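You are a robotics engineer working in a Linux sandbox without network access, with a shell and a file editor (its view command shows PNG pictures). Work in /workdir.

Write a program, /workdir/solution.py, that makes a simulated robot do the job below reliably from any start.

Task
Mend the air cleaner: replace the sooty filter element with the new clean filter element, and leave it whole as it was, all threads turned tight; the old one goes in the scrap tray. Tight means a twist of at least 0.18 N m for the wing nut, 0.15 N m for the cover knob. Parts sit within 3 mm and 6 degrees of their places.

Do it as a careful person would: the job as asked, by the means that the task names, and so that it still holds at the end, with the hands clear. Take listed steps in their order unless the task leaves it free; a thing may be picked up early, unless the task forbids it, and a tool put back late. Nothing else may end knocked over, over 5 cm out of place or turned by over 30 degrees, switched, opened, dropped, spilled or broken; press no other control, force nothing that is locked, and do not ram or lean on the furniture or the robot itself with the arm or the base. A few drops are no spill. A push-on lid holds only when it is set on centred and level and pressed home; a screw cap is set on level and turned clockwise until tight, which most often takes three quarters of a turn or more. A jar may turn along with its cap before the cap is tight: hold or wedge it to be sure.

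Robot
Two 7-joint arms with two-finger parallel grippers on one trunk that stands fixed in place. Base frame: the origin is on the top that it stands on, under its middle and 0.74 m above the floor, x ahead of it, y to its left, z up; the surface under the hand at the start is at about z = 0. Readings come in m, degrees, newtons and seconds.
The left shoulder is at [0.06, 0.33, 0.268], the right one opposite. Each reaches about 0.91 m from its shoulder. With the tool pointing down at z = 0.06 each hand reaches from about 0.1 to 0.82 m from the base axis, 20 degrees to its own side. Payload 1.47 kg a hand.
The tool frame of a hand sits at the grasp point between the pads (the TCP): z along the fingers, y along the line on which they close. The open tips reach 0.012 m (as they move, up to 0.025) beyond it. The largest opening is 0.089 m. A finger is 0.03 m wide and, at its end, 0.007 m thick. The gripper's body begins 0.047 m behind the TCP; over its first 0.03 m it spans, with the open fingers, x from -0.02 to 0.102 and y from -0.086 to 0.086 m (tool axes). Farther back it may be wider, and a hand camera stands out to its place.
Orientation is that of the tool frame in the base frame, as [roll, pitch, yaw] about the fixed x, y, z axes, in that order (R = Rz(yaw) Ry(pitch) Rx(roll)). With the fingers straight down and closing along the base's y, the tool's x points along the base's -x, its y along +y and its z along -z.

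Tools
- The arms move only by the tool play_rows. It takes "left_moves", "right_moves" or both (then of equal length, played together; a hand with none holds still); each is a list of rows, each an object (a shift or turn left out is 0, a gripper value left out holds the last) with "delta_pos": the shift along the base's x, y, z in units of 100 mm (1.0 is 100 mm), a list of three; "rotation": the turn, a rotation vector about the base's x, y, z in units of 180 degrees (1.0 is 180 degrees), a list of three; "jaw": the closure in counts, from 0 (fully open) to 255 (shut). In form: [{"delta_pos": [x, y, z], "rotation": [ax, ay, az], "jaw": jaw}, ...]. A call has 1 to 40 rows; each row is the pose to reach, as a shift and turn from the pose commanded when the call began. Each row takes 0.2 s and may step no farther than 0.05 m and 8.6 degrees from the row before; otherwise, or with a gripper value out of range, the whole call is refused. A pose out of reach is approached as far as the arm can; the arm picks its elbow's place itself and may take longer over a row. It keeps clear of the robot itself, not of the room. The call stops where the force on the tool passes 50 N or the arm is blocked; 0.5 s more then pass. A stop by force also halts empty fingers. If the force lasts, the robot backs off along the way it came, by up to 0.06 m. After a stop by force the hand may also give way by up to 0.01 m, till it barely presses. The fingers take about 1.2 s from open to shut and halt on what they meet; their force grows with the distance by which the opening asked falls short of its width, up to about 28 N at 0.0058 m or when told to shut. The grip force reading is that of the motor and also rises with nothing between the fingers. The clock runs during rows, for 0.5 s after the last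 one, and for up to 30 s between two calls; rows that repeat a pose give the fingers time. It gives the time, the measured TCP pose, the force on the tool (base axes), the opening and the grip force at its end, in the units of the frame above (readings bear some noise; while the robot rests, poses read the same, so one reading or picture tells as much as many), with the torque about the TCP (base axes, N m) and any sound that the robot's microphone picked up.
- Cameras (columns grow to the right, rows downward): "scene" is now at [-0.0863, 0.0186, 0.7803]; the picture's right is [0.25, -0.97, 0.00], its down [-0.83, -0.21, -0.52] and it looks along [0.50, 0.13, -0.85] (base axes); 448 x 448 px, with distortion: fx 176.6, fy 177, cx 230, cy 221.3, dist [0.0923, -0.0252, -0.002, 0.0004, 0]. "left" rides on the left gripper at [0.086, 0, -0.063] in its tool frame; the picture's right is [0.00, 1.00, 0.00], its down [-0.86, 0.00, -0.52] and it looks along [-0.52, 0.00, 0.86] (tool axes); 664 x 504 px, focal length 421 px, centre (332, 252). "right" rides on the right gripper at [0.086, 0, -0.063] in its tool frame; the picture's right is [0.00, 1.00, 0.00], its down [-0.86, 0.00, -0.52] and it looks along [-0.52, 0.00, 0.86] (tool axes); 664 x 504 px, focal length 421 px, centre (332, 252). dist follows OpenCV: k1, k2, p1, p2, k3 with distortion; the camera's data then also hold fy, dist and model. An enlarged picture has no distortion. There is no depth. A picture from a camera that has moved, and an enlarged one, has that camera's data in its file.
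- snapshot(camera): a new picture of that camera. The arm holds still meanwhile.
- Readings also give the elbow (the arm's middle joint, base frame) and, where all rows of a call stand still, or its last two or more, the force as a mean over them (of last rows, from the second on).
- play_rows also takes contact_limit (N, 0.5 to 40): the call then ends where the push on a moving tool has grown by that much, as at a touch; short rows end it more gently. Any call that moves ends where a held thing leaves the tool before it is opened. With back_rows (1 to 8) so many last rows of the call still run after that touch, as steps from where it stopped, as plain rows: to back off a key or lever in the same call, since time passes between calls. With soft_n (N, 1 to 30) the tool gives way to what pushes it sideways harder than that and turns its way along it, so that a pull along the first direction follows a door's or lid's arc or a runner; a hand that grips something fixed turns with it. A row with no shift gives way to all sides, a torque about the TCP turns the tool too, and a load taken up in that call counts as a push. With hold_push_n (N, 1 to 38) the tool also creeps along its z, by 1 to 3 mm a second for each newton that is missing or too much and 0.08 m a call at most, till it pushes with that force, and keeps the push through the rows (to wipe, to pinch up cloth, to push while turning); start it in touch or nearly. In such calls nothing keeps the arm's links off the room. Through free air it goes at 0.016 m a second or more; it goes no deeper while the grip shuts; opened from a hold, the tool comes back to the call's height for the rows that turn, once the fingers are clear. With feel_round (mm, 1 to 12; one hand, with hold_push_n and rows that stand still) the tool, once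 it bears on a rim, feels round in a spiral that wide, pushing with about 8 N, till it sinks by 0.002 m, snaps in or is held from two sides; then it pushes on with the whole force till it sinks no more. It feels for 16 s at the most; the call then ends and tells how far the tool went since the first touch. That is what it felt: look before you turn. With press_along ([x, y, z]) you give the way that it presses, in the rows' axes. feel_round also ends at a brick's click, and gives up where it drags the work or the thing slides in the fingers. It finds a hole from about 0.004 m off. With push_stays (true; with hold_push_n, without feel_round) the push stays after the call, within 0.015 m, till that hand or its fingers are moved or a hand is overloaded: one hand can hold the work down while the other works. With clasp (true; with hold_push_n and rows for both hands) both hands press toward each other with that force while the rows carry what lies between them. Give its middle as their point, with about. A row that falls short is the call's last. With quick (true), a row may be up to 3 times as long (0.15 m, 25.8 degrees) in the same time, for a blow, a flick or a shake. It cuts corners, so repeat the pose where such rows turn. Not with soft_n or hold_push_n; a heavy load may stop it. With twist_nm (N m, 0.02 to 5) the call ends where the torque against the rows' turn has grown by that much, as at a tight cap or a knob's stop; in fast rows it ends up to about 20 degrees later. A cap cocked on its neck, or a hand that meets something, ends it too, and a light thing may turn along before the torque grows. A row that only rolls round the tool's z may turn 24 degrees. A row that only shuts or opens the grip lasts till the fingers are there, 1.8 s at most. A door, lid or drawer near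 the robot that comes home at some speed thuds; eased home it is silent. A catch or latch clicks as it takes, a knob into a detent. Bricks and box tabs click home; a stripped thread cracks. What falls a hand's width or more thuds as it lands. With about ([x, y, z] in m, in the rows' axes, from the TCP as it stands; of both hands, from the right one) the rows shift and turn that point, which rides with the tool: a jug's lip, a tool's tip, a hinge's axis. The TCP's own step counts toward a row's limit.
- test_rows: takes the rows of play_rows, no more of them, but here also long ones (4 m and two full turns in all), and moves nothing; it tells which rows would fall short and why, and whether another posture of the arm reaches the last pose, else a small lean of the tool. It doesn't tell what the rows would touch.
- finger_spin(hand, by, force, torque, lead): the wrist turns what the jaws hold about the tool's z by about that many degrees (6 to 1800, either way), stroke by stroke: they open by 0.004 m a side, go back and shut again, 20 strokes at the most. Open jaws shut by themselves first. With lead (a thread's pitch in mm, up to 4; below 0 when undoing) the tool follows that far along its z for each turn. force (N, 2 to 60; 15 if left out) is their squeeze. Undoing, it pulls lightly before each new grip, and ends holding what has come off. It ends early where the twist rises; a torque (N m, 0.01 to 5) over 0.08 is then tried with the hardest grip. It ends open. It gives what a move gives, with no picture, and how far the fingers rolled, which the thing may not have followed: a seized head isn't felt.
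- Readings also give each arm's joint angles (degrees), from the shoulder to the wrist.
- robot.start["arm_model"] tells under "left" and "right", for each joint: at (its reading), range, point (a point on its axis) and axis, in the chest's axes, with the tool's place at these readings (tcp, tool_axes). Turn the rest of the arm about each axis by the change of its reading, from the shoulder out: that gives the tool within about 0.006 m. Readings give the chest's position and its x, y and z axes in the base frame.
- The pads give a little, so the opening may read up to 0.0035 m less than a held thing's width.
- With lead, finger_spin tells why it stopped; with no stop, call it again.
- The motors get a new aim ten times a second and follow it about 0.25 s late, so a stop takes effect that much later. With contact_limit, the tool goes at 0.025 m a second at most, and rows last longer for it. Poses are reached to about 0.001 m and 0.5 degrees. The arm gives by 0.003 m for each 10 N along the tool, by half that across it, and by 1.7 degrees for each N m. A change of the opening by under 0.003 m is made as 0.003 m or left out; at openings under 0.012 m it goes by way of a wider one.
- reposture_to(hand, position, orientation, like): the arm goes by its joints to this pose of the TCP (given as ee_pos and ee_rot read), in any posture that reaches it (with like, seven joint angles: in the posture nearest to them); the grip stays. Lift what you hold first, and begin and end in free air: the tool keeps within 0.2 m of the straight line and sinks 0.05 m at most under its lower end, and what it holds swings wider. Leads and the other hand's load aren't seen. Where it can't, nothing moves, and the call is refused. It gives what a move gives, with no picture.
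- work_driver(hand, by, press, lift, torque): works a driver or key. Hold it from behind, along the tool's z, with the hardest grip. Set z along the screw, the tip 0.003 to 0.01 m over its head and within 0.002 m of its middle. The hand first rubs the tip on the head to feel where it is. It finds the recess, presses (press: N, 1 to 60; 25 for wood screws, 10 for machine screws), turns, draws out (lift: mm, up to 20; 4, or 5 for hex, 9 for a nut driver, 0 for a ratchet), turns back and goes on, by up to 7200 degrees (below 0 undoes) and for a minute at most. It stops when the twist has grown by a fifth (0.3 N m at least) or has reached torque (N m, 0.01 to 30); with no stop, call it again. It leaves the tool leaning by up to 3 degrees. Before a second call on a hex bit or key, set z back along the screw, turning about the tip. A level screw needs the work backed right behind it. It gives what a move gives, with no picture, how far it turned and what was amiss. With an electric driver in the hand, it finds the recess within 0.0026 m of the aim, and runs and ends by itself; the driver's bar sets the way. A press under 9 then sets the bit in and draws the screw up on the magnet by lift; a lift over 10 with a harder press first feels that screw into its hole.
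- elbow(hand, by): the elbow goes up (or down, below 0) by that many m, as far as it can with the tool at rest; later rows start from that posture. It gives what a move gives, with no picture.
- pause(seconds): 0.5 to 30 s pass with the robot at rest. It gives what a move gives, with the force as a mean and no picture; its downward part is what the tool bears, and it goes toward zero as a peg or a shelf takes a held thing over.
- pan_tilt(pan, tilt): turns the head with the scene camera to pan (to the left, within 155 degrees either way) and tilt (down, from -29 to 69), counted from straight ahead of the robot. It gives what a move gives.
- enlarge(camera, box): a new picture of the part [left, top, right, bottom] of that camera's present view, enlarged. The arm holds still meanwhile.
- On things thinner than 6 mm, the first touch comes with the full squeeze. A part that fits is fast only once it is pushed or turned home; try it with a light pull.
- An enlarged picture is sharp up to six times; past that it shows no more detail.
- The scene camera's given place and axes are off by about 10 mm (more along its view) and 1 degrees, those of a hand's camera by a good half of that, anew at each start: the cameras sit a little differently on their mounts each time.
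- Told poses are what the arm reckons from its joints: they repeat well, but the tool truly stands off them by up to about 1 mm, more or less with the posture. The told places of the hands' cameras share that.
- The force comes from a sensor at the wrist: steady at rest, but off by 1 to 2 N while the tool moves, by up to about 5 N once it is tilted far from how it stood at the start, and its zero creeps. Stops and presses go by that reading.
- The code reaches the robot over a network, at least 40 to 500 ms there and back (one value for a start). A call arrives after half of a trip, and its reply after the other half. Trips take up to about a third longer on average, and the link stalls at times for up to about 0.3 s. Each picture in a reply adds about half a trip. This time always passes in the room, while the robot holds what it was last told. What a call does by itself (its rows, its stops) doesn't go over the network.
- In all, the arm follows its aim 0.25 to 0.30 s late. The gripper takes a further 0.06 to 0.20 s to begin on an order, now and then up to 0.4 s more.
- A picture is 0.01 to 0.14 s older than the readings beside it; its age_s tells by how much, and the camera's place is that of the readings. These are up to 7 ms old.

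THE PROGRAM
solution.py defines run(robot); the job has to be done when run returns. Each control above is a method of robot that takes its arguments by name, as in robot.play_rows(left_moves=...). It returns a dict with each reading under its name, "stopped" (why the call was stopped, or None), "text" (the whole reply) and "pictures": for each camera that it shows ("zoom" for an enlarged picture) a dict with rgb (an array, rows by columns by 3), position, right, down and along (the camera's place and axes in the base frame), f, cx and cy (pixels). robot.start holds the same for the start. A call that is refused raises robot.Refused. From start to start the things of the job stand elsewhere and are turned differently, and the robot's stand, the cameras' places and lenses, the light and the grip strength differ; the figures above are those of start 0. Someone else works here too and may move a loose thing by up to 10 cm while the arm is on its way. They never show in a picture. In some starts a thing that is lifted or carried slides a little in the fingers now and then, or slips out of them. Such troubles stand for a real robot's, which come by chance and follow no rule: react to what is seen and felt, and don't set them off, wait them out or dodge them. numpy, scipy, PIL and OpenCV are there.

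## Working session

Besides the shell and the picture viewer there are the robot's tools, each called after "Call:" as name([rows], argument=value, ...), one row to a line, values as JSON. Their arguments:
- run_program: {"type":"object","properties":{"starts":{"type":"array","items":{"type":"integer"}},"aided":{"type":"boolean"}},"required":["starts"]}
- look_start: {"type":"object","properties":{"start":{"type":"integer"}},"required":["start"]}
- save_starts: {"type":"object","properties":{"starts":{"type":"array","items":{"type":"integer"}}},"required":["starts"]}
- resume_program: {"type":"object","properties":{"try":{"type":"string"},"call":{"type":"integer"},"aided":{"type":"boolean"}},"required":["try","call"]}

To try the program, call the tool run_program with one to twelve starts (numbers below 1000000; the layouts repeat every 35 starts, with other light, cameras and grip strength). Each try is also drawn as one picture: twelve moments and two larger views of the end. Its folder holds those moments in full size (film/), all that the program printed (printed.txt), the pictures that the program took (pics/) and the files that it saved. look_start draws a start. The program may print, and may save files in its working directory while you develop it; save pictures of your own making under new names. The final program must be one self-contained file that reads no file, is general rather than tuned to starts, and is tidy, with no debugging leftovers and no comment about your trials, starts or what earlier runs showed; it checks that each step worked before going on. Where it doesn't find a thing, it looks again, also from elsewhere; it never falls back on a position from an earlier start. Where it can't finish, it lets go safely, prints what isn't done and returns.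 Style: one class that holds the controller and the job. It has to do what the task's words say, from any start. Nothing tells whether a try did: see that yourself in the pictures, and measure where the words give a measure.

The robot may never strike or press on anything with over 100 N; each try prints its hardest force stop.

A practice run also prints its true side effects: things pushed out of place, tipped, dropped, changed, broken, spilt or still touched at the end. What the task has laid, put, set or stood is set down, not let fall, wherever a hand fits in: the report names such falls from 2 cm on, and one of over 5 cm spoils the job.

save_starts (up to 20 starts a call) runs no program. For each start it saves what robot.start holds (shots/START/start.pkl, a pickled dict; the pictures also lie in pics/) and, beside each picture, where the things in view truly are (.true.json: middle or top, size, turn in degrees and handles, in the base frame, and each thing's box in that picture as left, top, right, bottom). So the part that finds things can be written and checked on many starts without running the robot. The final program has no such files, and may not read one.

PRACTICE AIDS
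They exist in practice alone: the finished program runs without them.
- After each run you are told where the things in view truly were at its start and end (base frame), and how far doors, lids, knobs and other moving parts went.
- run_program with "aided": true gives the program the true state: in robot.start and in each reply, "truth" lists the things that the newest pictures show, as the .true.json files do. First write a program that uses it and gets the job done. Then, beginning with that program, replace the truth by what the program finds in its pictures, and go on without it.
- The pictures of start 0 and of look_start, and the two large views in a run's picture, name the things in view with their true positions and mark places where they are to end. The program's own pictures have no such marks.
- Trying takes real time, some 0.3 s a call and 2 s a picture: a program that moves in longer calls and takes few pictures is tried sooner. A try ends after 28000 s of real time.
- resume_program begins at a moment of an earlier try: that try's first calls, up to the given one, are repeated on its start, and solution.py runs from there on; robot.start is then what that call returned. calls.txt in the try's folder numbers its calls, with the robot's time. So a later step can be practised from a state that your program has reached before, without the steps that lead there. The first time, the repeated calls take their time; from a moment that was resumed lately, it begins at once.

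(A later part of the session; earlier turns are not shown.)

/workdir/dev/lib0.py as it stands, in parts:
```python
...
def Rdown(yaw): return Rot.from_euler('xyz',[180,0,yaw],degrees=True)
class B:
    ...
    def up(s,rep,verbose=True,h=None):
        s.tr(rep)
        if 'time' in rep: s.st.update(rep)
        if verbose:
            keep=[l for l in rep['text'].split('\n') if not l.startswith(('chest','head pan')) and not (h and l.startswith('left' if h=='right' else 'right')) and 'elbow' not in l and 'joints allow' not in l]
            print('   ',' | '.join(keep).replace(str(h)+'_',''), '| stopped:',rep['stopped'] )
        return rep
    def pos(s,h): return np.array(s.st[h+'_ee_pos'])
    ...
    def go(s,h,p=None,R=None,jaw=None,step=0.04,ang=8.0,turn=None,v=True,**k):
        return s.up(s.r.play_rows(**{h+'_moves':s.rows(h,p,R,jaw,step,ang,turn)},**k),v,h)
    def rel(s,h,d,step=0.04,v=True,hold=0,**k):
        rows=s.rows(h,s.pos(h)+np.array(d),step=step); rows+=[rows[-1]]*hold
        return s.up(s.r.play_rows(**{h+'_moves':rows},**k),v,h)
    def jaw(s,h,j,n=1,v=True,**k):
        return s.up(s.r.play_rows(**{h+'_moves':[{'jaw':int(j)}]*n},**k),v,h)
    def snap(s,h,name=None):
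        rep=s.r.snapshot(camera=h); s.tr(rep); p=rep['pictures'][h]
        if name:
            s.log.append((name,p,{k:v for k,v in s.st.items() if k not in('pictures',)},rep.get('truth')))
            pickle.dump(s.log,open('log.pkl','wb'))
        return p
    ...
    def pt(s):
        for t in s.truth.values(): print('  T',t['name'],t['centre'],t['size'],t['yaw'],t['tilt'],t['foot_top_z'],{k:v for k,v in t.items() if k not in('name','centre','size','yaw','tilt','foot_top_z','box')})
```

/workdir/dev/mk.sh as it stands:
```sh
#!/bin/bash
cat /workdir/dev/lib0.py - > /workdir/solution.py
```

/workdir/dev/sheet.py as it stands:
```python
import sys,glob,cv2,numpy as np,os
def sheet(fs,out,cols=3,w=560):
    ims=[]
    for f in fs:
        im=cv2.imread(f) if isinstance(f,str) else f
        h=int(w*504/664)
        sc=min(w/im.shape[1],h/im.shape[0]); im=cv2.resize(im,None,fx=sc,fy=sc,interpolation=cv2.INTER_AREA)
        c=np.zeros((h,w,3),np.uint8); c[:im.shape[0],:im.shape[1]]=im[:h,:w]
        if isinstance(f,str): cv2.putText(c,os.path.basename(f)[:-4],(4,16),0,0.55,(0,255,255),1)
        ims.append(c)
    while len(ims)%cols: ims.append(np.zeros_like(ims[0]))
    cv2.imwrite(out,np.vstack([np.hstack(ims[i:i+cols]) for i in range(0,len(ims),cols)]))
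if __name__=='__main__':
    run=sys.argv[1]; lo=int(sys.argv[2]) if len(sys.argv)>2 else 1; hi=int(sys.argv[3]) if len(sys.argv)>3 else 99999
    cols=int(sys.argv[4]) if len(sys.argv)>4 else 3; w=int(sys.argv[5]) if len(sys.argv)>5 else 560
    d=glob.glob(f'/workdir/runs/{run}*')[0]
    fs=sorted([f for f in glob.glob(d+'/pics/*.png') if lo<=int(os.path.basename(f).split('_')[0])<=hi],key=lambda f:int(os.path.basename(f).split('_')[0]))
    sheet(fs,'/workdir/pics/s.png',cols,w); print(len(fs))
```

```bash
cd /workdir; cut -c1-420 runs/005_start7/printed.txt | head -14; python3 - <<'E'
import re
s=open('dev/lib0.py').read()
s+='''
    def park(s,h):
        sg=1 if h=='left' else -1
        s.go(h,[0.3,sg*0.6,0.42],v=True)
'''
open('dev/lib0.py','w').write(s)
E
dev/mk.sh <<'E'
def run(robot):
    b=B(robot); h='right'
    b.park('left')
    b.go(h,[0.4,-0.12,0.32],Rdown(180)); b.snap(h,'a')
    b.go(h,[0.4,-0.12,0.23],Rdown(180)); b.snap(h,'b')
    b.jaw(h,100)
    b.go(h,[0.4,-0.12,0.194],Rdown(180)); b.snap(h,'c')
    b.jaw(h,255); b.snap(h,'e')
    b.up(robot.pause(seconds=0.5),h=h)
    r=b.up(robot.finger_spin(hand=h,by=-1800,force=20,lead=-1.0),h=h)
    print(r.keys())
    b.snap(h,'f'); b.pt()
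E
```

```text
    time: 2.0 | ee_pos: [0.3955, -0.1304, 0.3233] | ee_rot: [-180.0, 0.1, 179.9] | wrist_force: [0.5, 0.0, 0.2] | ft_torque: [0.01, 0.07, 0.0] | width: 0.0888 | grip_force: 0.1 | joint angles: [103.2, -36.3, -53.9, 117.3, -28.7, 86.5, -122.8] | right hand out of reach, approached as far as the arm can: row 7 (row 7: the arm would meet the other arm; short by 0.013 m and 0.0 degrees) | stopped: None
    time: 2.9 | ee_pos: [0.3959, -0.1299, 0.3104] | ee_rot: [-180.0, 0.1, 179.9] | wrist_force: [0.4, 0.1, 0.1] | ft_torque: [-0.01, 0.06, 0.01] | width: 0.0888 | grip_force: 0.2 | joint angles: [102.9, -36.3, -54.6, 119.2, -29.1, 84.6, -122.6] | right hand out of reach, approached as far as the arm can: row 1 (row 1: the arm would meet the other arm; short by 0.018 m and 0.0 degrees) | stopped: None
    time: 4.2 | ee_pos: [0.3965, -0.1296, 0.3104] | ee_rot: [-180.0, 0.1, 179.9] | wrist_force: [0.0, -0.2, 0.0] | mean force: [0.27, -0.03, -0.1] | ft_torque: [0.03, 0.01, 0.0] | width: 0.0748 | grip_force: 0.0 | joint angles: [103.1, -36.2, -54.8, 119.1, -29.1, 84.5, -122.7] | stopped: None
    time: 5.3 | ee_pos: [0.3965, -0.1297, 0.3104] | ee_rot: [-180.0, 0.1, 179.9] | wrist_force: [0.2, -0.1, 0.0] | mean force: [0.22, -0.08, -0.14] | ft_torque: [0.02, 0.04, 0.0] | width: 0.0608 | grip_force: 0.0 | joint angles: [103.1, -36.2, -54.8, 119.1, -29.1, 84.5, -122.7] | stopped: None
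    time: 6.5 | ee_pos: [0.3965, -0.1296, 0.3104] | ee_rot: [-180.0, 0.1, 179.9] | wrist_force: [0.3, -0.1, -0.2] | mean force: [0.24, -0.09, -0.13] | ft_torque: [0.02, 0.04, 0.0] | width: 0.0468 | grip_force: 0.1 | joint angles: [103.1, -36.2, -54.8, 119.1, -29.1, 84.5, -122.7] | stopped: None
    time: 7.7 | ee_pos: [0.3965, -0.1296, 0.3103] | ee_rot: [-180.0, 0.1, 179.9] | wrist_force: [0.1, -0.1, -0.4] | mean force: [0.25, -0.07, -0.14] | ft_torque: [0.01, 0.02, 0.0] | width: 0.0328 | grip_force: 0.1 | joint angles: [103.1, -36.2, -54.8, 119.1, -29.1, 84.5, -122.7] | stopped: None
    time: 8.7 | ee_pos: [0.3966, -0.1296, 0.3103] | ee_rot: [-180.0, 0.1, 179.9] | wrist_force: [0.2, 0.2, -0.1] | mean force: [0.24, -0.07, -0.14] | ft_torque: [-0.03, 0.02, 0.0] | width: 0.0188 | grip_force: 0.1 | joint angles: [103.1, -36.2, -54.8, 119.1, -29.1, 84.5, -122.7] | stopped: None
    time: 9.7 | ee_pos: [0.3962, -0.1297, 0.3103] | ee_rot: [-180.0, 0.1, 179.9] | wrist_force: [-0.1, -0.1, -0.2] | mean force: [0.22, 0.1, -0.1] | ft_torque: [0.01, -0.01, 0.0] | width: 0.006 | grip_force: 0.1 | joint angles: [103.0, -36.2, -54.7, 119.2, -29.1, 84.5, -122.7] | stopped: None
    time: 10.7 | ee_pos: [0.3962, -0.1297, 0.3102] | ee_rot: [-180.0, 0.1, 179.9] | wrist_force: [0.1, 0.4, 0.1] | mean force: [0.19, 0.15, -0.08] | ft_torque: [-0.06, 0.02, 0.0] | width: 0.0 | grip_force: 22.9 | joint angles: [103.0, -36.2, -54.7, 119.2, -29.1, 84.5, -122.7] | stopped: None
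    time: 12.7 | ee_pos: [0.3963, -0.1297, 0.3102] | ee_rot: [-180.0, 0.1, 179.9] | wrist_force: [0.1, 0.3, 0.1] | mean force: [0.18, 0.17, -0.1] | ft_torque: [-0.05, 0.01, 0.0] | width: 0.0888 | grip_force: 0.0 | joint angles: [103.0, -36.2, -54.8, 119.2, -29.1, 84.5, -122.7] | stopped: None
    time: 13.5 | ee_pos: [0.3963, -0.1297, 0.3102] | ee_rot: [-180.0, 0.1, -180.0] | wrist_force: [0.0, 0.0, -0.3] | ft_torque: [0.0, 0.0, 0.0] | width: 0.0888 | grip_force: 0.0 | joint angles: [103.0, -36.2, -54.8, 119.2, -29.1, 84.5, -122.7] | right hand out of reach, approached as far as the arm can: row 1 (row 1: the arm would meet the other arm; short by 0.038 m and 0.0 degrees) | stopped: None
    time: 15.0 | ee_pos: [0.3963, -0.1297, 0.3101] | ee_rot: [-180.0, 0.1, -180.0] | wrist_force: [0.1, 0.3, -0.2] | mean force: [0.17, 0.18, -0.09] | ft_torque: [-0.04, 0.01, 0.0] | width: 0.054 | grip_force: 0.1 | joint angles: [103.0, -36.2, -54.8, 119.2, -29.1, 84.5, -122.7] | stopped: None
    time: 16.7 | ee_pos: [0.3961, -0.1296, 0.3103] | ee_rot: [-180.0, 0.1, -180.0] | wrist_force: [0.2, 0.3, -0.1] | mean force: [0.14, 0.2, -0.03] | ft_torque: [-0.05, 0.03, 0.0] | width: 0.0 | grip_force: 22.7 | joint angles: [103.0, -36.2, -54.7, 119.2, -29.1, 84.5, -122.7] | stopped: None
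    time: 17.8 | ee_pos: [0.3962, -0.1296, 0.3104] | ee_rot: [-180.0, 0.1, -180.0] | wrist_force: [0.1, 0.2, 0.1] | mean force: [0.15, 0.31, -0.02] | ft_torque: [-0.03, 0.02, 0.0] | width: 0.0 | grip_force: 22.2 | joint angles: [103.0, -36.2, -54.7, 119.2, -29.1, 84.5, -122.7] | stopped: None
```

Call:
run_program(starts=[7], aided=true)

```text
start 7: the program ran to its end; ended at 75 s after 13 calls; force stops 0; side effects: none; picture: runs/006_start7/film.png
truly, at the start (base frame, m): clean filter element middle [0.512, -0.208, 0.024], turned -105.0 degrees; filter cover middle [0.4, -0.12, 0.123], turned 90.0 degrees; cover knob middle [0.4, -0.12, 0.176], turned 90.0 degrees; scrap tray top [0.45, -0.435, 0.004], turned 114.0 degrees; air cleaner leaflet middle [0.202, -0.032, 0.133], turned 78.0 degrees; scrap tray middle [0.45, -0.435, 0.013], turned 114.0 degrees
truly, at the end (base frame, m): clean filter element middle [0.512, -0.208, 0.024], turned -105.0 degrees; filter cover middle [0.4, -0.12, 0.123], turned 90.0 degrees; cover knob middle [0.4, -0.12, 0.178], turned 138.0 degrees; scrap tray top [0.45, -0.435, 0.004], turned 114.0 degrees; air cleaner leaflet middle [0.202, -0.032, 0.133], turned 78.0 degrees; scrap tray middle [0.45, -0.435, 0.013], turned 114.0 degrees
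.2, -0.2] | ft_torque: [-0.03, 0.04, 0.01] | width: 0.0888 | grip_force: 0.0 | joint angles: [105.7, -33.8, -63.2, 128.6, -31.7, 71.5, -121.7] | stopped: None
    time: 8.9 | ee_pos: [0.4004, -0.1196, 0.2299] | ee_rot: [-179.8, 0.0, 179.9] | wrist_force: [0.3, 0.5, 0.0] | mean force: [0.3, 0.25, -0.1] | ft_torque: [-0.06, 0.04, 0.01] | width: 0.054 | grip_force: 0.0 | joint angles: [105.6, -33.9, -63.1, 128.6, -31.7, 71.4, -121.7] | stopped: None
    time: 9.7 | ee_pos: [0.4001, -0.1204, 0.1937] | ee_rot: [179.8, -0.2, -179.7] | wrist_force: [0.2, 0.5, 0.0] | ft_torque: [-0.07, 0.03, 0.01] | width: 0.054 | grip_force: 0.0 | joint angles: [106.7, -32.6, -67.5, 132.8, -33.0, 65.1, -122.1] | stopped: None
    time: 11.4 | ee_pos: [0.4, -0.12, 0.194] | ee_rot: [179.8, -0.1, -179.7] | wrist_force: [-0.1, 0.7, 0.3] | mean force: [0.14, 0.77, -0.06] | ft_torque: [-0.06, -0.01, 0.02] | width: 0.034 | grip_force: 27.8 | joint angles: [106.6, -32.6, -67.3, 132.8, -33.1, 65.0, -122.1] | stopped: None
    time: 12.5 | ee_pos: [0.4, -0.12, 0.194] | ee_rot: [179.8, -0.1, -179.7] | wrist_force: [0.0, 0.4, 0.2] | mean force: [-0.01, 0.53, 0.23] | ft_torque: [-0.04, 0.0, 0.02] | width: 0.034 | grip_force: 28.1 | joint angles: [106.6, -32.6, -67.3, 132.8, -33.1, 65.0, -122.1] | stopped: None
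    time: 75.3 | ee_pos: [0.4006, -0.12, 0.1956] | ee_rot: [-178.7, -0.3, -130.6] | wrist_force: [0.3, 0.2, -0.2] | mean force: [0.26, 0.03, -0.12] | ft_torque: [-0.03, 0.05, 0.0] | width: 0.0504 | grip_force: 0.0 | joint angles: [100.6, -25.7, -62.7, 133.1, -27.3, 62.4, -175.4] | fingers rolled: -770.0 | strokes: 5 | stopped: None
dict_keys(['stopped', 'text', 'time', 'left_ee_pos', 'left_ee_rot', 'left_wrist_force', 'left_mean force', 'left_ft_torque', 'left_width', 'left_grip_force', 'left_joint angles', 'left_elbow', 'right_ee_pos', 'right_ee_rot', 'right_wrist_force', 'right_mean force', 'right_ft_torque', 'right_width', 'right_grip_force', 'right_joint angles', 'right_elbow', 'chest position', 'chest axes', 'fingers rolled', 'strokes', 'truth', 'pictures'])
  T clean filter element [0.512, -0.208, 0.024] [0.1, 0.052, 0.048] -105.0 0 [0.0, 0.048] {}
  T filter cover [0.4, -0.12, 0.123] [0.12, 0.072, 0.089] 90.0 0 [0.078, 0.167] {}
  T cover knob [0.4, -0.12, 0.178] [0.034, 0.031, 0.018] 138.0 0 [0.169, 0.187] {}
  T air cleaner leaflet [0.202, -0.032, 0.133] [0.42, 0.193, 0.265] 78.0 0 [0.0, 0.265] {}
  T scrap tray [0.45, -0.435, 0.013] [0.16, 0.12, 0.026] 114.0 0 [0.0, 0.026] {}
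```

```bash
cd /workdir; python3 dev/sheet.py 006 1 99 3 600
```

```text
5
```

View /workdir/pics/s.png

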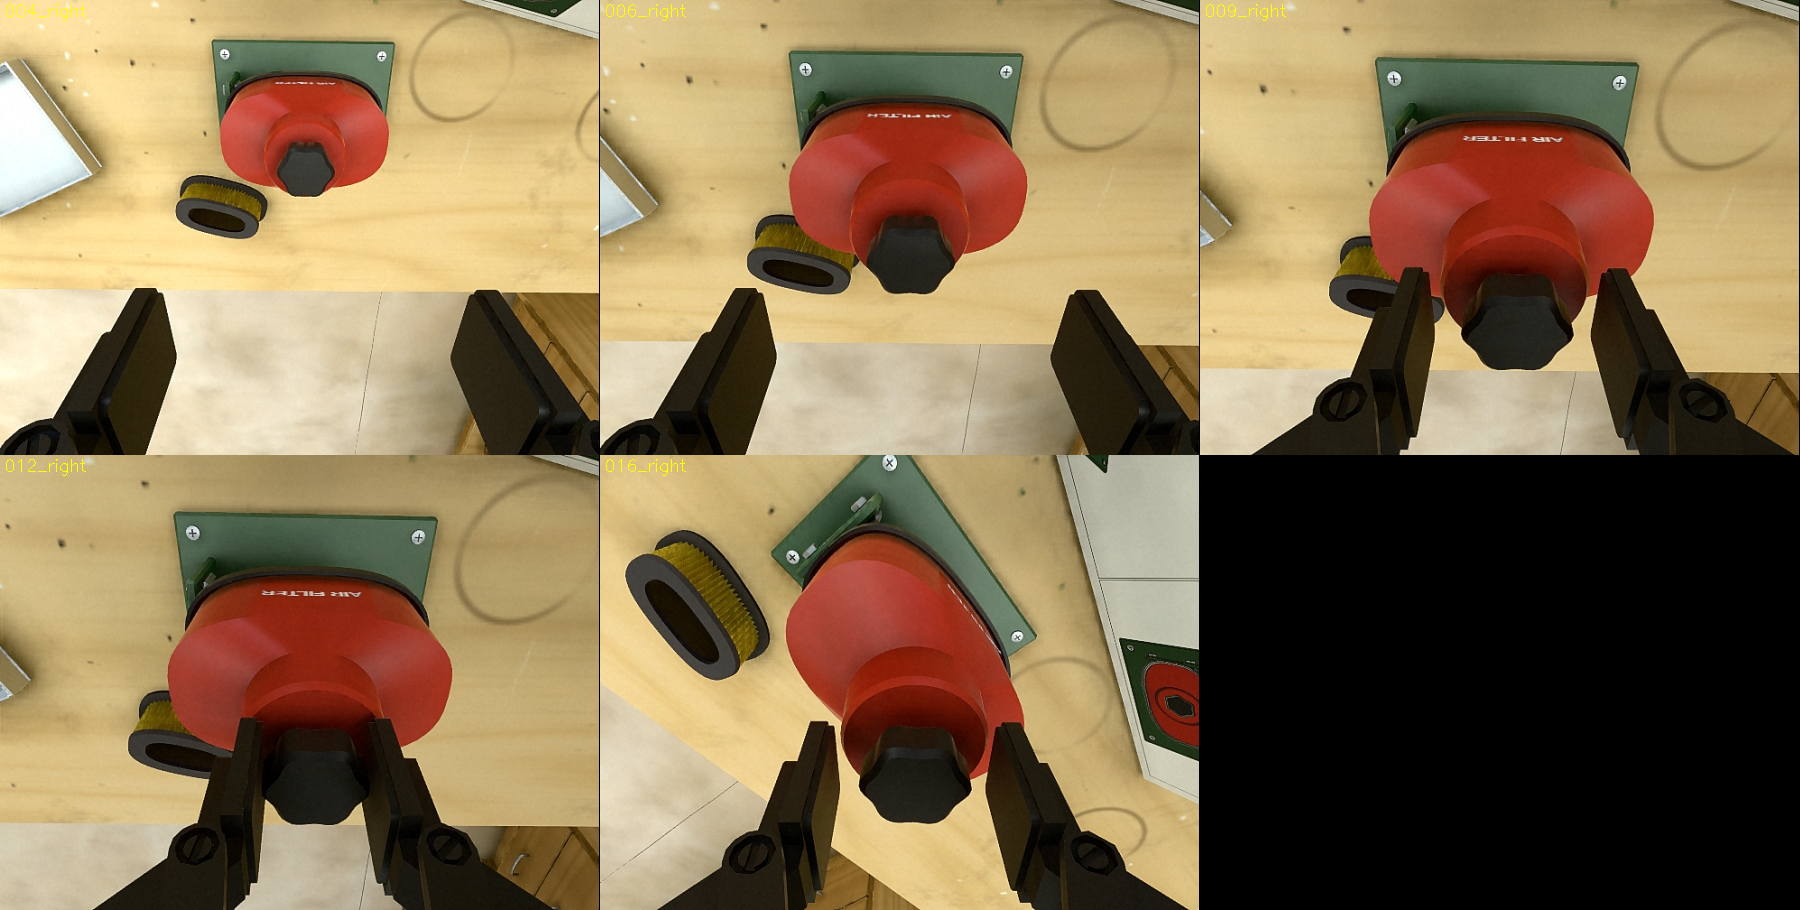

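```bash
cd /workdir; cat >> dev/lib0.py <<'E'
    def roll(s,h,deg,dz=0.0,rate=22.0,v=True,**k):
        n=int(np.ceil(abs(deg)/rate))
        rows=[{'delta_pos':[0,0,dz*10*i/n],'rotation':[0,0,deg/180*i/n]} for i in range(1,n+1)]
        return s.up(s.r.play_rows(**{h+'_moves':rows},**k),v,h)
    def F(s,h):
        return np.array(s.up(s.r.pause(seconds=0.5),False)[h+'_mean force'])
def J(w): return int(round(255*(1-w/0.0888)))
E
dev/mk.sh <<'E'
def run(robot):
    b=B(robot); h='right'
    b.park('left')
    b.go(h,[0.42,-0.28,0.32],Rdown(180),v=0)
    b.go(h,[0.42,-0.28,0.05],Rdown(180),v=0)
    for w in (0.0888,0.075,0.06,0.045,0.03,0.015,0.003):
        b.jaw(h,J(w),v=0)
        b.go(h,[0.42,-0.28,0.03],Rdown(180),v=0)
        b.rel(h,[0,0,-0.03],step=0.001,contact_limit=3,v=0)
        print(w,b.st[h+'_width'],b.pos(h),b.F(h),b.pos(h))
        b.go(h,[0.42,-0.28,0.03],Rdown(180),v=0)
    b.go(h,[0.42,-0.28,0.25],Rdown(180),v=0)
    b.go(h,[0.4,-0.12,0.23],Rdown(150),jaw=J(0.046))
    b.go(h,[0.4,-0.12,0.194],Rdown(150))
    z=0.194
    for i in range(30):
        b.jaw(h,255,v=0); w=b.st[h+'_width']
        b.roll(h,120,v=(i<2),dz=0.00033); z+=0.00033
        f0=b.F(h)
        b.rel(h,[0,0,0.002],v=0); f1=b.F(h); 
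        b.snap(h)if i%3==0 else 0
        print(i,b.st['time'],w,b.pos(h),f0,f1,b.truth['cover knob']['centre'],b.truth['cover knob']['yaw'])
        if f1[2]-f0[2]>-1.5: break
        b.rel(h,[0,0,-0.002],v=0)
        b.jaw(h,J(0.046),v=0)
        b.roll(h,-120,v=0)
        b.go(h,[0.4,-0.12,z],Rdown(150),v=0)
    b.rel(h,[0,0,0.03]); b.snap(h,'f'); b.pt()
E
```

```text
(no output)
```

Call:
run_program(starts=[7], aided=true)

```text
start 7: the program ran to its end; ended at 264 s after 217 calls; force stops 0; side effects: cleaner knob is still touched; picture: runs/007_start7/film.png
truly, at the start (base frame, m): clean filter element middle [0.512, -0.208, 0.024], turned -105.0 degrees; filter cover middle [0.4, -0.12, 0.123], turned 90.0 degrees; cover knob middle [0.4, -0.12, 0.176], turned 90.0 degrees; scrap tray top [0.45, -0.435, 0.004], turned 114.0 degrees; air cleaner leaflet middle [0.202, -0.032, 0.133], turned 78.0 degrees; scrap tray middle [0.45, -0.435, 0.013], turned 114.0 degrees
truly, at the end (base frame, m): clean filter element middle [0.512, -0.208, 0.024], turned -105.0 degrees; filter cover middle [0.4, -0.12, 0.123], turned 90.0 degrees; cover knob middle [0.399, -0.119, 0.214], turned -156.0 degrees; scrap tray top [0.45, -0.435, 0.004], turned 114.0 degrees; air cleaner leaflet middle [0.202, -0.032, 0.133], turned 78.0 degrees; scrap tray middle [0.45, -0.435, 0.013], turned 114.0 degrees
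4005 -0.1218  0.1951] [ 5.23 -4.71 -0.17] [ 3.15 -6.15 -4.6 ] [0.4, -0.12, 0.177] 85.0
3 98.1 0.0308 [ 0.4004 -0.121   0.196 ] [ 4.8  -3.48 -0.29] [ 5.86 -3.4  -5.02] [0.4, -0.12, 0.177] -156.0
4 109.5 0.0316 [ 0.4005 -0.1205  0.196 ] [ 1.31 -2.06 -0.22] [ 2.04 -2.84 -4.6 ] [0.4, -0.12, 0.177] -39.0
5 120.3 0.0324 [ 0.4006 -0.1206  0.196 ] [ 0.57 -3.43 -0.27] [ 1.47 -2.37 -4.23] [0.4, -0.12, 0.178] 80.0
6 131.1 0.032 [ 0.4005 -0.1205  0.1971] [ 3.79 -1.31  1.7 ] [ 1.44 -3.38 -2.64] [0.4, -0.12, 0.178] -156.0
7 142.0 0.0316 [ 0.4004 -0.1209  0.1964] [ 0.33 -3.77 -0.32] [ 0.95 -3.55 -4.87] [0.4, -0.12, 0.178] -39.0
8 152.8 0.0324 [ 0.4006 -0.1199  0.1979] [ 3.99 -0.51 -0.24] [ 4.72 -1.34 -4.97] [0.4, -0.12, 0.178] 85.0
9 163.7 0.0308 [ 0.4004 -0.1208  0.1975] [ 4.19 -1.09 -0.3 ] [ 5.79 -0.65 -4.67] [0.4, -0.12, 0.179] -157.0
10 175.0 0.0316 [ 0.4006 -0.121   0.1974] [ 4.84 -3.91 -0.32] [ 6.68 -2.   -4.56] [0.4, -0.12, 0.179] -37.0
11 186.3 0.032 [ 0.4006 -0.1206  0.1985] [ 3.89  1.36 -0.32] [ 0.43 -0.06 -2.99] [0.4, -0.12, 0.179] 85.0
12 197.6 0.0312 [ 0.4006 -0.1205  0.1986] [ 4.2   1.69 -0.11] [ 1.87 -2.33 -2.55] [0.4, -0.12, 0.179] -158.0
13 209.1 0.0316 [ 0.4005 -0.121   0.1992] [ 4.12 -0.64 -0.21] [ 2.21 -2.44 -4.18] [0.4, -0.12, 0.18] -39.0
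14 219.6 0.0324 [ 0.4004 -0.1205  0.1987] [ 4.68 -1.58  0.15] [ 5.83 -2.2  -4.13] [0.4, -0.12, 0.18] 82.0
15 230.8 0.0308 [ 0.4004 -0.1205  0.1987] [ 1.24 -4.15 -0.15] [ 2.79 -2.31 -4.13] [0.4, -0.12, 0.18] -157.0
16 241.5 0.0316 [ 0.4006 -0.1205  0.1992] [0.75 2.02 0.1 ] [ 0.76  0.22 -6.22] [0.4, -0.12, 0.181] -38.0
17 252.2 0.0324 [ 0.4004 -0.1202  0.2003] [-0.11 -1.06 -0.19] [ 0.34  0.79 -2.77] [0.4, -0.12, 0.181] 84.0
18 263.1 0.0308 [ 0.4006 -0.1207  0.2019] [ 3.13 -3.78 -1.38] [ 1.66 -2.07 -0.77] [0.4, -0.12, 0.183] -156.0
    time: 264.1 | ee_pos: [0.3989, -0.1194, 0.2327] | ee_rot: [179.7, 0.0, -92.5] | wrist_force: [0.2, 0.7, -0.3] | ft_torque: [-0.11, 0.02, 0.0] | width: 0.0304 | grip_force: 28.1 | joint angles: [154.1, -106.4, -44.8, 121.3, -80.0, 136.7, -174.5] | stopped: None
  T clean filter element [0.512, -0.208, 0.024] [0.1, 0.052, 0.048] -105.0 0 [0.0, 0.048] {}
  T filter cover [0.4, -0.12, 0.123] [0.12, 0.072, 0.089] 90.0 0 [0.078, 0.167] {}
  T cover knob [0.398, -0.119, 0.214] [0.034, 0.031, 0.018] -156.0 0 [0.205, 0.223] {}
  T air cleaner leaflet [0.202, -0.032, 0.133] [0.42, 0.193, 0.265] 78.0 0 [0.0, 0.265] {}
  T scrap tray [0.45, -0.435, 0.013] [0.16, 0.12, 0.026] 114.0 0 [0.0, 0.026] {}
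```

```bash
cd /workdir; cut -c1-420 runs/007_start7/printed.txt | head -18
```

```text
    time: 4.6 | ee_pos: [0.3001, 0.6, 0.4202] | ee_rot: [179.9, 0.1, -180.0] | wrist_force: [-0.1, 0.0, -0.1] | ft_torque: [-0.01, 0.0, 0.0] | width: 0.0888 | grip_force: 0.0 | joint angles: [67.6, -70.1, -40.2, 98.1, -54.2, 131.5, -171.1] | stopped: None
0.0888 0.0888 [ 0.4201 -0.28    0.0126] [0.3  0.19 0.17] [ 0.4201 -0.28    0.0126]
0.075 0.0748 [ 0.4202 -0.2805  0.0173] [0.16 0.29 0.66] [ 0.4202 -0.2805  0.0173]
0.06 0.06 [ 0.4205 -0.2794  0.0213] [0.32 0.43 0.18] [ 0.4205 -0.2794  0.0213]
0.045 0.0448 [ 0.4207 -0.2804  0.0239] [0.   0.11 0.51] [ 0.4207 -0.2805  0.024 ]
0.03 0.03 [ 0.4202 -0.2802  0.0251] [0.37 0.41 0.16] [ 0.4202 -0.2802  0.0251]
0.015 0.0148 [ 0.4207 -0.2795  0.0255] [0.14 0.22 0.15] [ 0.4209 -0.2795  0.0255]
0.003 0.004 [ 0.4197 -0.2798  0.025 ] [0.45 0.12 0.31] [ 0.4196 -0.2798  0.025 ]
    time: 57.2 | ee_pos: [0.4001, -0.1198, 0.2294] | ee_rot: [179.7, 0.0, 150.2] | wrist_force: [0.2, 0.7, -0.2] | ft_torque: [-0.1, 0.03, 0.0] | width: 0.046 | grip_force: 0.0 | joint angles: [106.8, -36.2, -63.7, 128.9, -33.7, 72.0, -90.4] | stopped: None
    time: 58.0 | ee_pos: [0.3999, -0.1203, 0.1945] | ee_rot: [179.9, 0.0, 150.0] | wrist_force: [0.2, 0.9, 0.1] | ft_torque: [-0.12, 0.04, 0.0] | width: 0.046 | grip_force: 0.0 | joint angles: [108.0, -34.5, -67.9, 132.6, -35.0, 66.2, -90.2] | stopped: None
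    time: 61.6 | ee_pos: [0.4004, -0.121, 0.1944] | ee_rot: [-179.4, -0.4, -92.8] | wrist_force: [2.8, -1.4, -0.4] | ft_torque: [-0.21, -0.34, 0.01] | width: 0.0304 | grip_force: 28.3 | joint angles: [155.4, -115.5, -44.8, 126.2, -88.2, 140.9, -175.8] | stopped: None
0 64.6 0.0308 [ 0.4005 -0.121   0.1945] [ 3.09 -0.6  -0.64] [ 4.37  0.79 -2.77] [0.4, -0.12, 0.176] -154.0
    time: 72.7 | ee_pos: [0.4004, -0.12, 0.1951] | ee_rot: [-179.9, 0.1, -92.5] | wrist_force: [1.9, -2.9, 0.0] | ft_torque: [-0.07, -0.21, 0.0] | width: 0.0308 | grip_force: 28.1 | joint angles: [155.5, -115.8, -44.5, 126.0, -88.0, 140.7, -176.1] | right hand out of reach, approached as far as the arm can: row 6 (row 6: joint 2, 7 at its end (1 is at the shoulder); short by 0.001 m and 3.0 degrees) | stopped: None
1 75.5 0.0312 [ 0.4003 -0.12    0.1951] [ 4.13 -0.97 -0.02] [ 5.41 -2.52 -3.24] [0.4, -0.12, 0.177] -32.0
2 86.8 0.0312 [ 0.4005 -0.1218  0.1951] [ 5.23 -4.71 -0.17] [ 3.15 -6.15 -4.6 ] [0.4, -0.12, 0.177] 85.0
3 98.1 0.0308 [ 0.4004 -0.121   0.196 ] [ 4.8  -3.48 -0.29] [ 5.86 -3.4  -5.02] [0.4, -0.12, 0.177] -156.0
4 109.5 0.0316 [ 0.4005 -0.1205  0.196 ] [ 1.31 -2.06 -0.22] [ 2.04 -2.84 -4.6 ] [0.4, -0.12, 0.177] -39.0
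5 120.3 0.0324 [ 0.4006 -0.1206  0.196 ] [ 0.57 -3.43 -0.27] [ 1.47 -2.37 -4.23] [0.4, -0.12, 0.178] 80.0
```

```bash
cd /workdir; tail -3 runs/007_start7/calls.txt; dev/mk.sh <<'E'
def run(robot):
    b=B(robot); h='right'
    b.rel(h,[0,0,0.03],v=0)
    b.roll(h,-88)
    b.snap(h,'knob_in_hand')
    K=[0.42,-0.28]
    b.go(h,K+[0.26],Rdown(180))
    b.go(h,K+[0.04],Rdown(180))
    b.rel(h,[0,0,-0.02],step=0.002,contact_limit=3)
    b.jaw(h,J(0.05)); b.rel(h,[0,0,0.04]); b.snap(h,'knob_down')
    b.go(h,K+[0.26],Rdown(180),v=0)
    b.go(h,[0.4,-0.12,0.22],Rdown(180),jaw=0); b.snap(h,'cover_noknob')
    b.go(h,[0.4,-0.12,0.19],Rdown(180),jaw=J(0.075)); b.snap(h,'cover_noknob2')
    b.go(h,[0.4,-0.12,0.17],Rdown(180)); 
    b.jaw(h,255); b.snap(h,'cover_grip')
    b.rel(h,[0,0,0.02],step=0.005); 
    b.rel(h,[0,0,0.10],step=0.02); b.snap(h,'cover_up')
    C=[0.36,0.06]
    b.go(h,C+[0.29],Rdown(180))
    b.go(h,C+[0.105],Rdown(180))
    b.rel(h,[0,0,-0.03],step=0.002,contact_limit=3)
    b.jaw(h,J(0.075)); b.rel(h,[0,0,0.06]); b.snap(h,'cover_down')
    b.go(h,C+[0.26],Rdown(180),v=0)
    for yaw in (180,135,90):
        b.go(h,[0.4,-0.12,0.23],Rdown(yaw),jaw=0); b.snap(h,'nut%d'%yaw)
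    b.go(h,[0.43,-0.12,0.23],Rot.from_euler('y',45,degrees=True).inv()*Rdown(180)) if 0 else 0
    b.pt()
E
```

```text
215 263.2 s snapshot
216 264.1 s play_rows
217 264.2 s snapshot
```

Call:
resume_program(try="007_start7", call=217, aided=true)

```text
start 7: the program ran to its end; ended at 301 s after 33 calls; force stops 0; side effects: none; picture: runs/008_start7/film.png
truly, at the start (base frame, m): clean filter element middle [0.512, -0.208, 0.024], turned -105.0 degrees; filter cover middle [0.4, -0.12, 0.123], turned 90.0 degrees; cover knob middle [0.4, -0.12, 0.176], turned 90.0 degrees; scrap tray top [0.45, -0.435, 0.004], turned 114.0 degrees; air cleaner leaflet middle [0.202, -0.032, 0.133], turned 78.0 degrees; scrap tray middle [0.45, -0.435, 0.013], turned 114.0 degrees
truly, at the end (base frame, m): clean filter element middle [0.512, -0.208, 0.024], turned -105.0 degrees; foam sleeve middle [0.4, -0.12, 0.103], turned 90.0 degrees; filter plate middle [0.4, -0.12, 0.133], turned 90.0 degrees; filter cover middle [0.36, 0.06, 0.045], turned 90.0 degrees; wing nut middle [0.4, -0.12, 0.149], turned 90.0 degrees; cover knob middle [0.42, -0.28, 0.009], turned 116.0 degrees; scrap tray top [0.45, -0.435, 0.004], turned 114.0 degrees; air cleaner leaflet middle [0.202, -0.032, 0.133], turned 78.0 degrees; scrap tray middle [0.45, -0.435, 0.013], turned 114.0 degrees
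 27.4 | joint angles: [162.4, -67.4, -91.5, 116.2, -70.0, 79.0, -83.7] | stopped in row 8 (right hand): the force on the tool changed by as much as was asked; the commanded pose now lies on the row's line, as far along as the tool got | stopped: stopped in row 8 (right hand): the force on the tool changed by as much as was asked; the commanded pose now lies on the row's line, as far along as the tool got
    time: 293.1 | ee_pos: [0.3605, 0.06, 0.0924] | ee_rot: [-179.9, 0.0, 180.0] | wrist_force: [0.1, 1.0, 0.2] | mean force: [0.38, 1.02, 0.12] | ft_torque: [-0.15, 0.01, 0.0] | width: 0.0756 | grip_force: 0.1 | joint angles: [162.4, -67.4, -91.5, 116.3, -70.1, 79.0, -83.7] | stopped: None
    time: 294.1 | ee_pos: [0.36, 0.0594, 0.1528] | ee_rot: [180.0, 0.0, 180.0] | wrist_force: [0.6, 0.7, -0.7] | ft_torque: [-0.1, 0.08, 0.0] | width: 0.0756 | grip_force: 0.0 | joint angles: [161.1, -63.4, -85.1, 113.6, -63.7, 83.7, -85.6] | stopped: None
    time: 297.1 | ee_pos: [0.3997, -0.1203, 0.2306] | ee_rot: [179.9, 0.0, -179.9] | wrist_force: [0.6, 0.6, 0.1] | ft_torque: [-0.09, 0.09, 0.0] | width: 0.0884 | grip_force: 0.1 | joint angles: [128.2, -70.4, -64.1, 124.9, -58.9, 98.2, -100.2] | stopped: None
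    time: 299.0 | ee_pos: [0.4005, -0.1194, 0.2295] | ee_rot: [-179.7, 0.2, 134.7] | wrist_force: [0.2, 0.5, 0.1] | ft_torque: [-0.08, 0.02, 0.0] | width: 0.0884 | grip_force: 0.0 | joint angles: [124.2, -61.7, -66.1, 125.4, -53.6, 91.2, -58.7] | stopped: None
    time: 300.9 | ee_pos: [0.4002, -0.1196, 0.2296] | ee_rot: [179.9, -0.2, 89.9] | wrist_force: [0.3, 0.8, 0.1] | ft_torque: [-0.13, 0.05, 0.0] | width: 0.0884 | grip_force: 0.0 | joint angles: [119.1, -53.7, -66.6, 126.8, -48.0, 84.1, -18.4] | stopped: None
  T clean filter element [0.512, -0.208, 0.024] [0.1, 0.052, 0.048] -105.0 0 [0.0, 0.048] {}
  T filter cover [0.36, 0.06, 0.045] [0.12, 0.072, 0.089] 90.0 0 [0.0, 0.089] {}
  T cover knob [0.42, -0.28, 0.009] [0.034, 0.031, 0.018] 116.0 0 [0.0, 0.018] {}
  T air cleaner leaflet [0.202, -0.032, 0.133] [0.42, 0.193, 0.265] 78.0 0 [0.0, 0.265] {}
  T scrap tray [0.45, -0.435, 0.013] [0.16, 0.12, 0.026] 114.0 0 [0.0, 0.026] {}
  T foam sleeve [0.4, -0.12, 0.103] [0.104, 0.056, 0.041] 90.0 0 [0.082, 0.123] {}
  T filter plate [0.4, -0.12, 0.133] [0.1, 0.052, 0.013] 90.0 0 [0.126, 0.139] {}
  T sooty filter element [0.4, -0.12, 0.102] [0.1, 0.052, 0.048] 90.0 0 [0.078, 0.126] {}
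  T wing nut [0.4, -0.12, 0.149] [0.04, 0.017, 0.02] 90.0 0 [0.139, 0.159] {}
```

```bash
cd /workdir; cut -c1-420 runs/008*/printed.txt; python3 dev/sheet.py 008 1 9999 3 600
```

```text
    time: 266.4 | ee_pos: [0.3999, -0.1197, 0.2627] | ee_rot: [179.9, -0.2, 179.3] | wrist_force: [0.3, 0.7, -0.2] | ft_torque: [-0.11, 0.04, 0.01] | width: 0.0304 | grip_force: 28.0 | joint angles: [143.5, -89.1, -52.4, 118.7, -68.6, 121.7, -90.6] | stopped: None
    time: 268.9 | ee_pos: [0.4202, -0.2792, 0.2595] | ee_rot: [180.0, 0.2, -180.0] | wrist_force: [0.5, 1.1, -0.4] | ft_torque: [-0.16, 0.07, 0.0] | width: 0.0304 | grip_force: 28.0 | joint angles: [123.5, -99.2, -45.1, 124.5, -69.6, 131.6, -108.0] | stopped: None
    time: 271.5 | ee_pos: [0.4199, -0.2801, 0.0403] | ee_rot: [179.9, -0.3, 180.0] | wrist_force: [0.6, 0.7, -0.2] | ft_torque: [-0.11, 0.08, 0.0] | width: 0.0304 | grip_force: 27.9 | joint angles: [98.8, -96.0, -85.3, 143.2, -89.5, 97.6, -118.2] | stopped: None
    time: 273.8 | ee_pos: [0.4196, -0.2805, 0.0283] | ee_rot: [179.9, -0.3, 180.0] | wrist_force: [0.2, 0.5, 0.4] | ft_torque: [-0.08, 0.05, 0.0] | width: 0.0304 | grip_force: 28.1 | joint angles: [98.5, -95.9, -87.5, 143.4, -91.2, 96.3, -118.3] | stopped in row 9 (right hand): the force on the tool changed by as much as was asked; the commanded pose now lies on the row's line, as far along as the tool got | stopped:
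    time: 274.9 | ee_pos: [0.4196, -0.2805, 0.0282] | ee_rot: [179.9, -0.3, 180.0] | wrist_force: [0.4, 0.3, 0.0] | mean force: [0.31, 0.58, -0.01] | ft_torque: [-0.05, 0.05, 0.01] | width: 0.05 | grip_force: 0.1 | joint angles: [98.5, -95.9, -87.5, 143.4, -91.2, 96.3, -118.3] | stopped: None
    time: 275.7 | ee_pos: [0.4203, -0.2803, 0.0681] | ee_rot: [179.8, -0.2, 180.0] | wrist_force: [0.4, 0.7, -0.5] | ft_torque: [-0.1, 0.05, -0.01] | width: 0.05 | grip_force: 0.1 | joint angles: [99.6, -94.4, -80.7, 142.6, -85.0, 99.1, -117.9] | stopped: None
    time: 279.0 | ee_pos: [0.4004, -0.1198, 0.2193] | ee_rot: [-179.6, 0.2, 180.0] | wrist_force: [0.4, 0.9, -0.5] | ft_torque: [-0.12, 0.04, 0.01] | width: 0.0888 | grip_force: 0.1 | joint angles: [129.3, -72.7, -64.9, 125.7, -61.4, 99.3, -98.9] | stopped: None
    time: 280.4 | ee_pos: [0.3998, -0.1207, 0.1901] | ee_rot: [179.9, -0.4, 180.0] | wrist_force: [0.5, 0.8, -0.1] | ft_torque: [-0.12, 0.06, 0.0] | width: 0.0748 | grip_force: 0.0 | joint angles: [128.0, -74.3, -68.3, 128.7, -63.8, 96.3, -98.9] | stopped: None
    time: 281.3 | ee_pos: [0.3996, -0.1196, 0.1702] | ee_rot: [-179.9, 0.3, 180.0] | wrist_force: [0.3, 0.3, 0.0] | ft_torque: [-0.06, 0.03, 0.0] | width: 0.0748 | grip_force: 0.1 | joint angles: [128.1, -75.9, -70.4, 130.6, -66.9, 95.1, -97.9] | stopped: None
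    time: 283.2 | ee_pos: [0.3995, -0.1196, 0.1703] | ee_rot: [-179.8, 0.3, -179.9] | wrist_force: [0.2, 0.9, -0.1] | mean force: [0.27, 0.72, 0.14] | ft_torque: [-0.12, 0.0, 0.01] | width: 0.0532 | grip_force: 27.2 | joint angles: [128.1, -75.9, -70.4, 130.6, -66.9, 95.2, -97.9] | stopped: None
    time: 284.7 | ee_pos: [0.4001, -0.12, 0.1906] | ee_rot: [-179.8, 0.3, -179.9] | wrist_force: [0.5, 0.7, -1.0] | ft_torque: [-0.1, 0.07, -0.01] | width: 0.0532 | grip_force: 27.4 | joint angles: [128.2, -74.4, -68.1, 128.9, -64.4, 96.5, -98.5] | stopped: None
    time: 286.3 | ee_pos: [0.3999, -0.1203, 0.2909] | ee_rot: [-179.9, 0.3, -179.9] | wrist_force: [0.5, 1.0, -1.1] | ft_torque: [-0.15, 0.07, -0.01] | width: 0.0532 | grip_force: 26.9 | joint angles: [131.2, -67.7, -58.2, 117.1, -54.9, 105.2, -100.5] | stopped: None
    time: 288.1 | ee_pos: [0.3599, 0.0605, 0.2893] | ee_rot: [180.0, -0.1, 180.0] | wrist_force: [0.4, 0.4, -1.0] | ft_torque: [-0.07, 0.05, 0.01] | width: 0.0532 | grip_force: 27.7 | joint angles: [163.3, -55.8, -74.1, 99.4, -53.2, 97.6, -89.9] | stopped: None
    time: 289.7 | ee_pos: [0.36, 0.0605, 0.1051] | ee_rot: [180.0, -0.1, -179.9] | wrist_force: [0.4, 0.4, -1.2] | ft_torque: [-0.05, 0.06, 0.0] | width: 0.0532 | grip_force: 27.8 | joint angles: [162.0, -66.9, -90.0, 115.8, -68.9, 80.2, -84.0] | stopped: None
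    time: 291.9 | ee_pos: [0.3605, 0.06, 0.0925] | ee_rot: [-179.9, 0.0, 180.0] | wrist_force: [0.8, 1.0, 0.5] | ft_torque: [-0.22, -0.04, -0.01] | width: 0.0532 | grip_force: 27.4 | joint angles: [162.4, -67.4, -91.5, 116.2, -70.0, 79.0, -83.7] | stopped in row 8 (right hand): the force on the tool changed by as much as was asked; the commanded pose now lies on the row's line, as far along as the tool got | stopped:
    time: 293.1 | ee_pos: [0.3605, 0.06, 0.0924] | ee_rot: [-179.9, 0.0, 180.0] | wrist_force: [0.1, 1.0, 0.2] | mean force: [0.38, 1.02, 0.12] | ft_torque: [-0.15, 0.01, 0.0] | width: 0.0756 | grip_force: 0.1 | joint angles: [162.4, -67.4, -91.5, 116.3, -70.1, 79.0, -83.7] | stopped: None
    time: 294.1 | ee_pos: [0.36, 0.0594, 0.1528] | ee_rot: [180.0, 0.0, 180.0] | wrist_force: [0.6, 0.7, -0.7] | ft_torque: [-0.1, 0.08, 0.0] | width: 0.0756 | grip_force: 0.0 | joint angles: [161.1, -63.4, -85.1, 113.6, -63.7, 83.7, -85.6] | stopped: None
    time: 297.1 | ee_pos: [0.3997, -0.1203, 0.2306] | ee_rot: [179.9, 0.0, -179.9] | wrist_force: [0.6, 0.6, 0.1] | ft_torque: [-0.09, 0.09, 0.0] | width: 0.0884 | grip_force: 0.1 | joint angles: [128.2, -70.4, -64.1, 124.9, -58.9, 98.2, -100.2] | stopped: None
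    time: 299.0 | ee_pos: [0.4005, -0.1194, 0.2295] | ee_rot: [-179.7, 0.2, 134.7] | wrist_force: [0.2, 0.5, 0.1] | ft_torque: [-0.08, 0.02, 0.0] | width: 0.0884 | grip_force: 0.0 | joint angles: [124.2, -61.7, -66.1, 125.4, -53.6, 91.2, -58.7] | stopped: None
    time: 300.9 | ee_pos: [0.4002, -0.1196, 0.2296] | ee_rot: [179.9, -0.2, 89.9] | wrist_force: [0.3, 0.8, 0.1] | ft_torque: [-0.13, 0.05, 0.0] | width: 0.0884 | grip_force: 0.0 | joint angles: [119.1, -53.7, -66.6, 126.8, -48.0, 84.1, -18.4] | stopped: None
  T clean filter element [0.512, -0.208, 0.024] [0.1, 0.052, 0.048] -105.0 0 [0.0, 0.048] {}
  T filter cover [0.36, 0.06, 0.045] [0.12, 0.072, 0.089] 90.0 0 [0.0, 0.089] {}
  T cover knob [0.42, -0.28, 0.009] [0.034, 0.031, 0.018] 116.0 0 [0.0, 0.018] {}
  T air cleaner leaflet [0.202, -0.032, 0.133] [0.42, 0.193, 0.265] 78.0 0 [0.0, 0.265] {}
  T scrap tray [0.45, -0.435, 0.013] [0.16, 0.12, 0.026] 114.0 0 [0.0, 0.026] {}
  T foam sleeve [0.4, -0.12, 0.103] [0.104, 0.056, 0.041] 90.0 0 [0.082, 0.123] {}
  T filter plate [0.4, -0.12, 0.133] [0.1, 0.052, 0.013] 90.0 0 [0.126, 0.139] {}
  T sooty filter element [0.4, -0.12, 0.102] [0.1, 0.052, 0.048] 90.0 0 [0.078, 0.126] {}
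  T wing nut [0.4, -0.12, 0.149] [0.04, 0.017, 0.02] 90.0 0 [0.139, 0.159] {}
11
```

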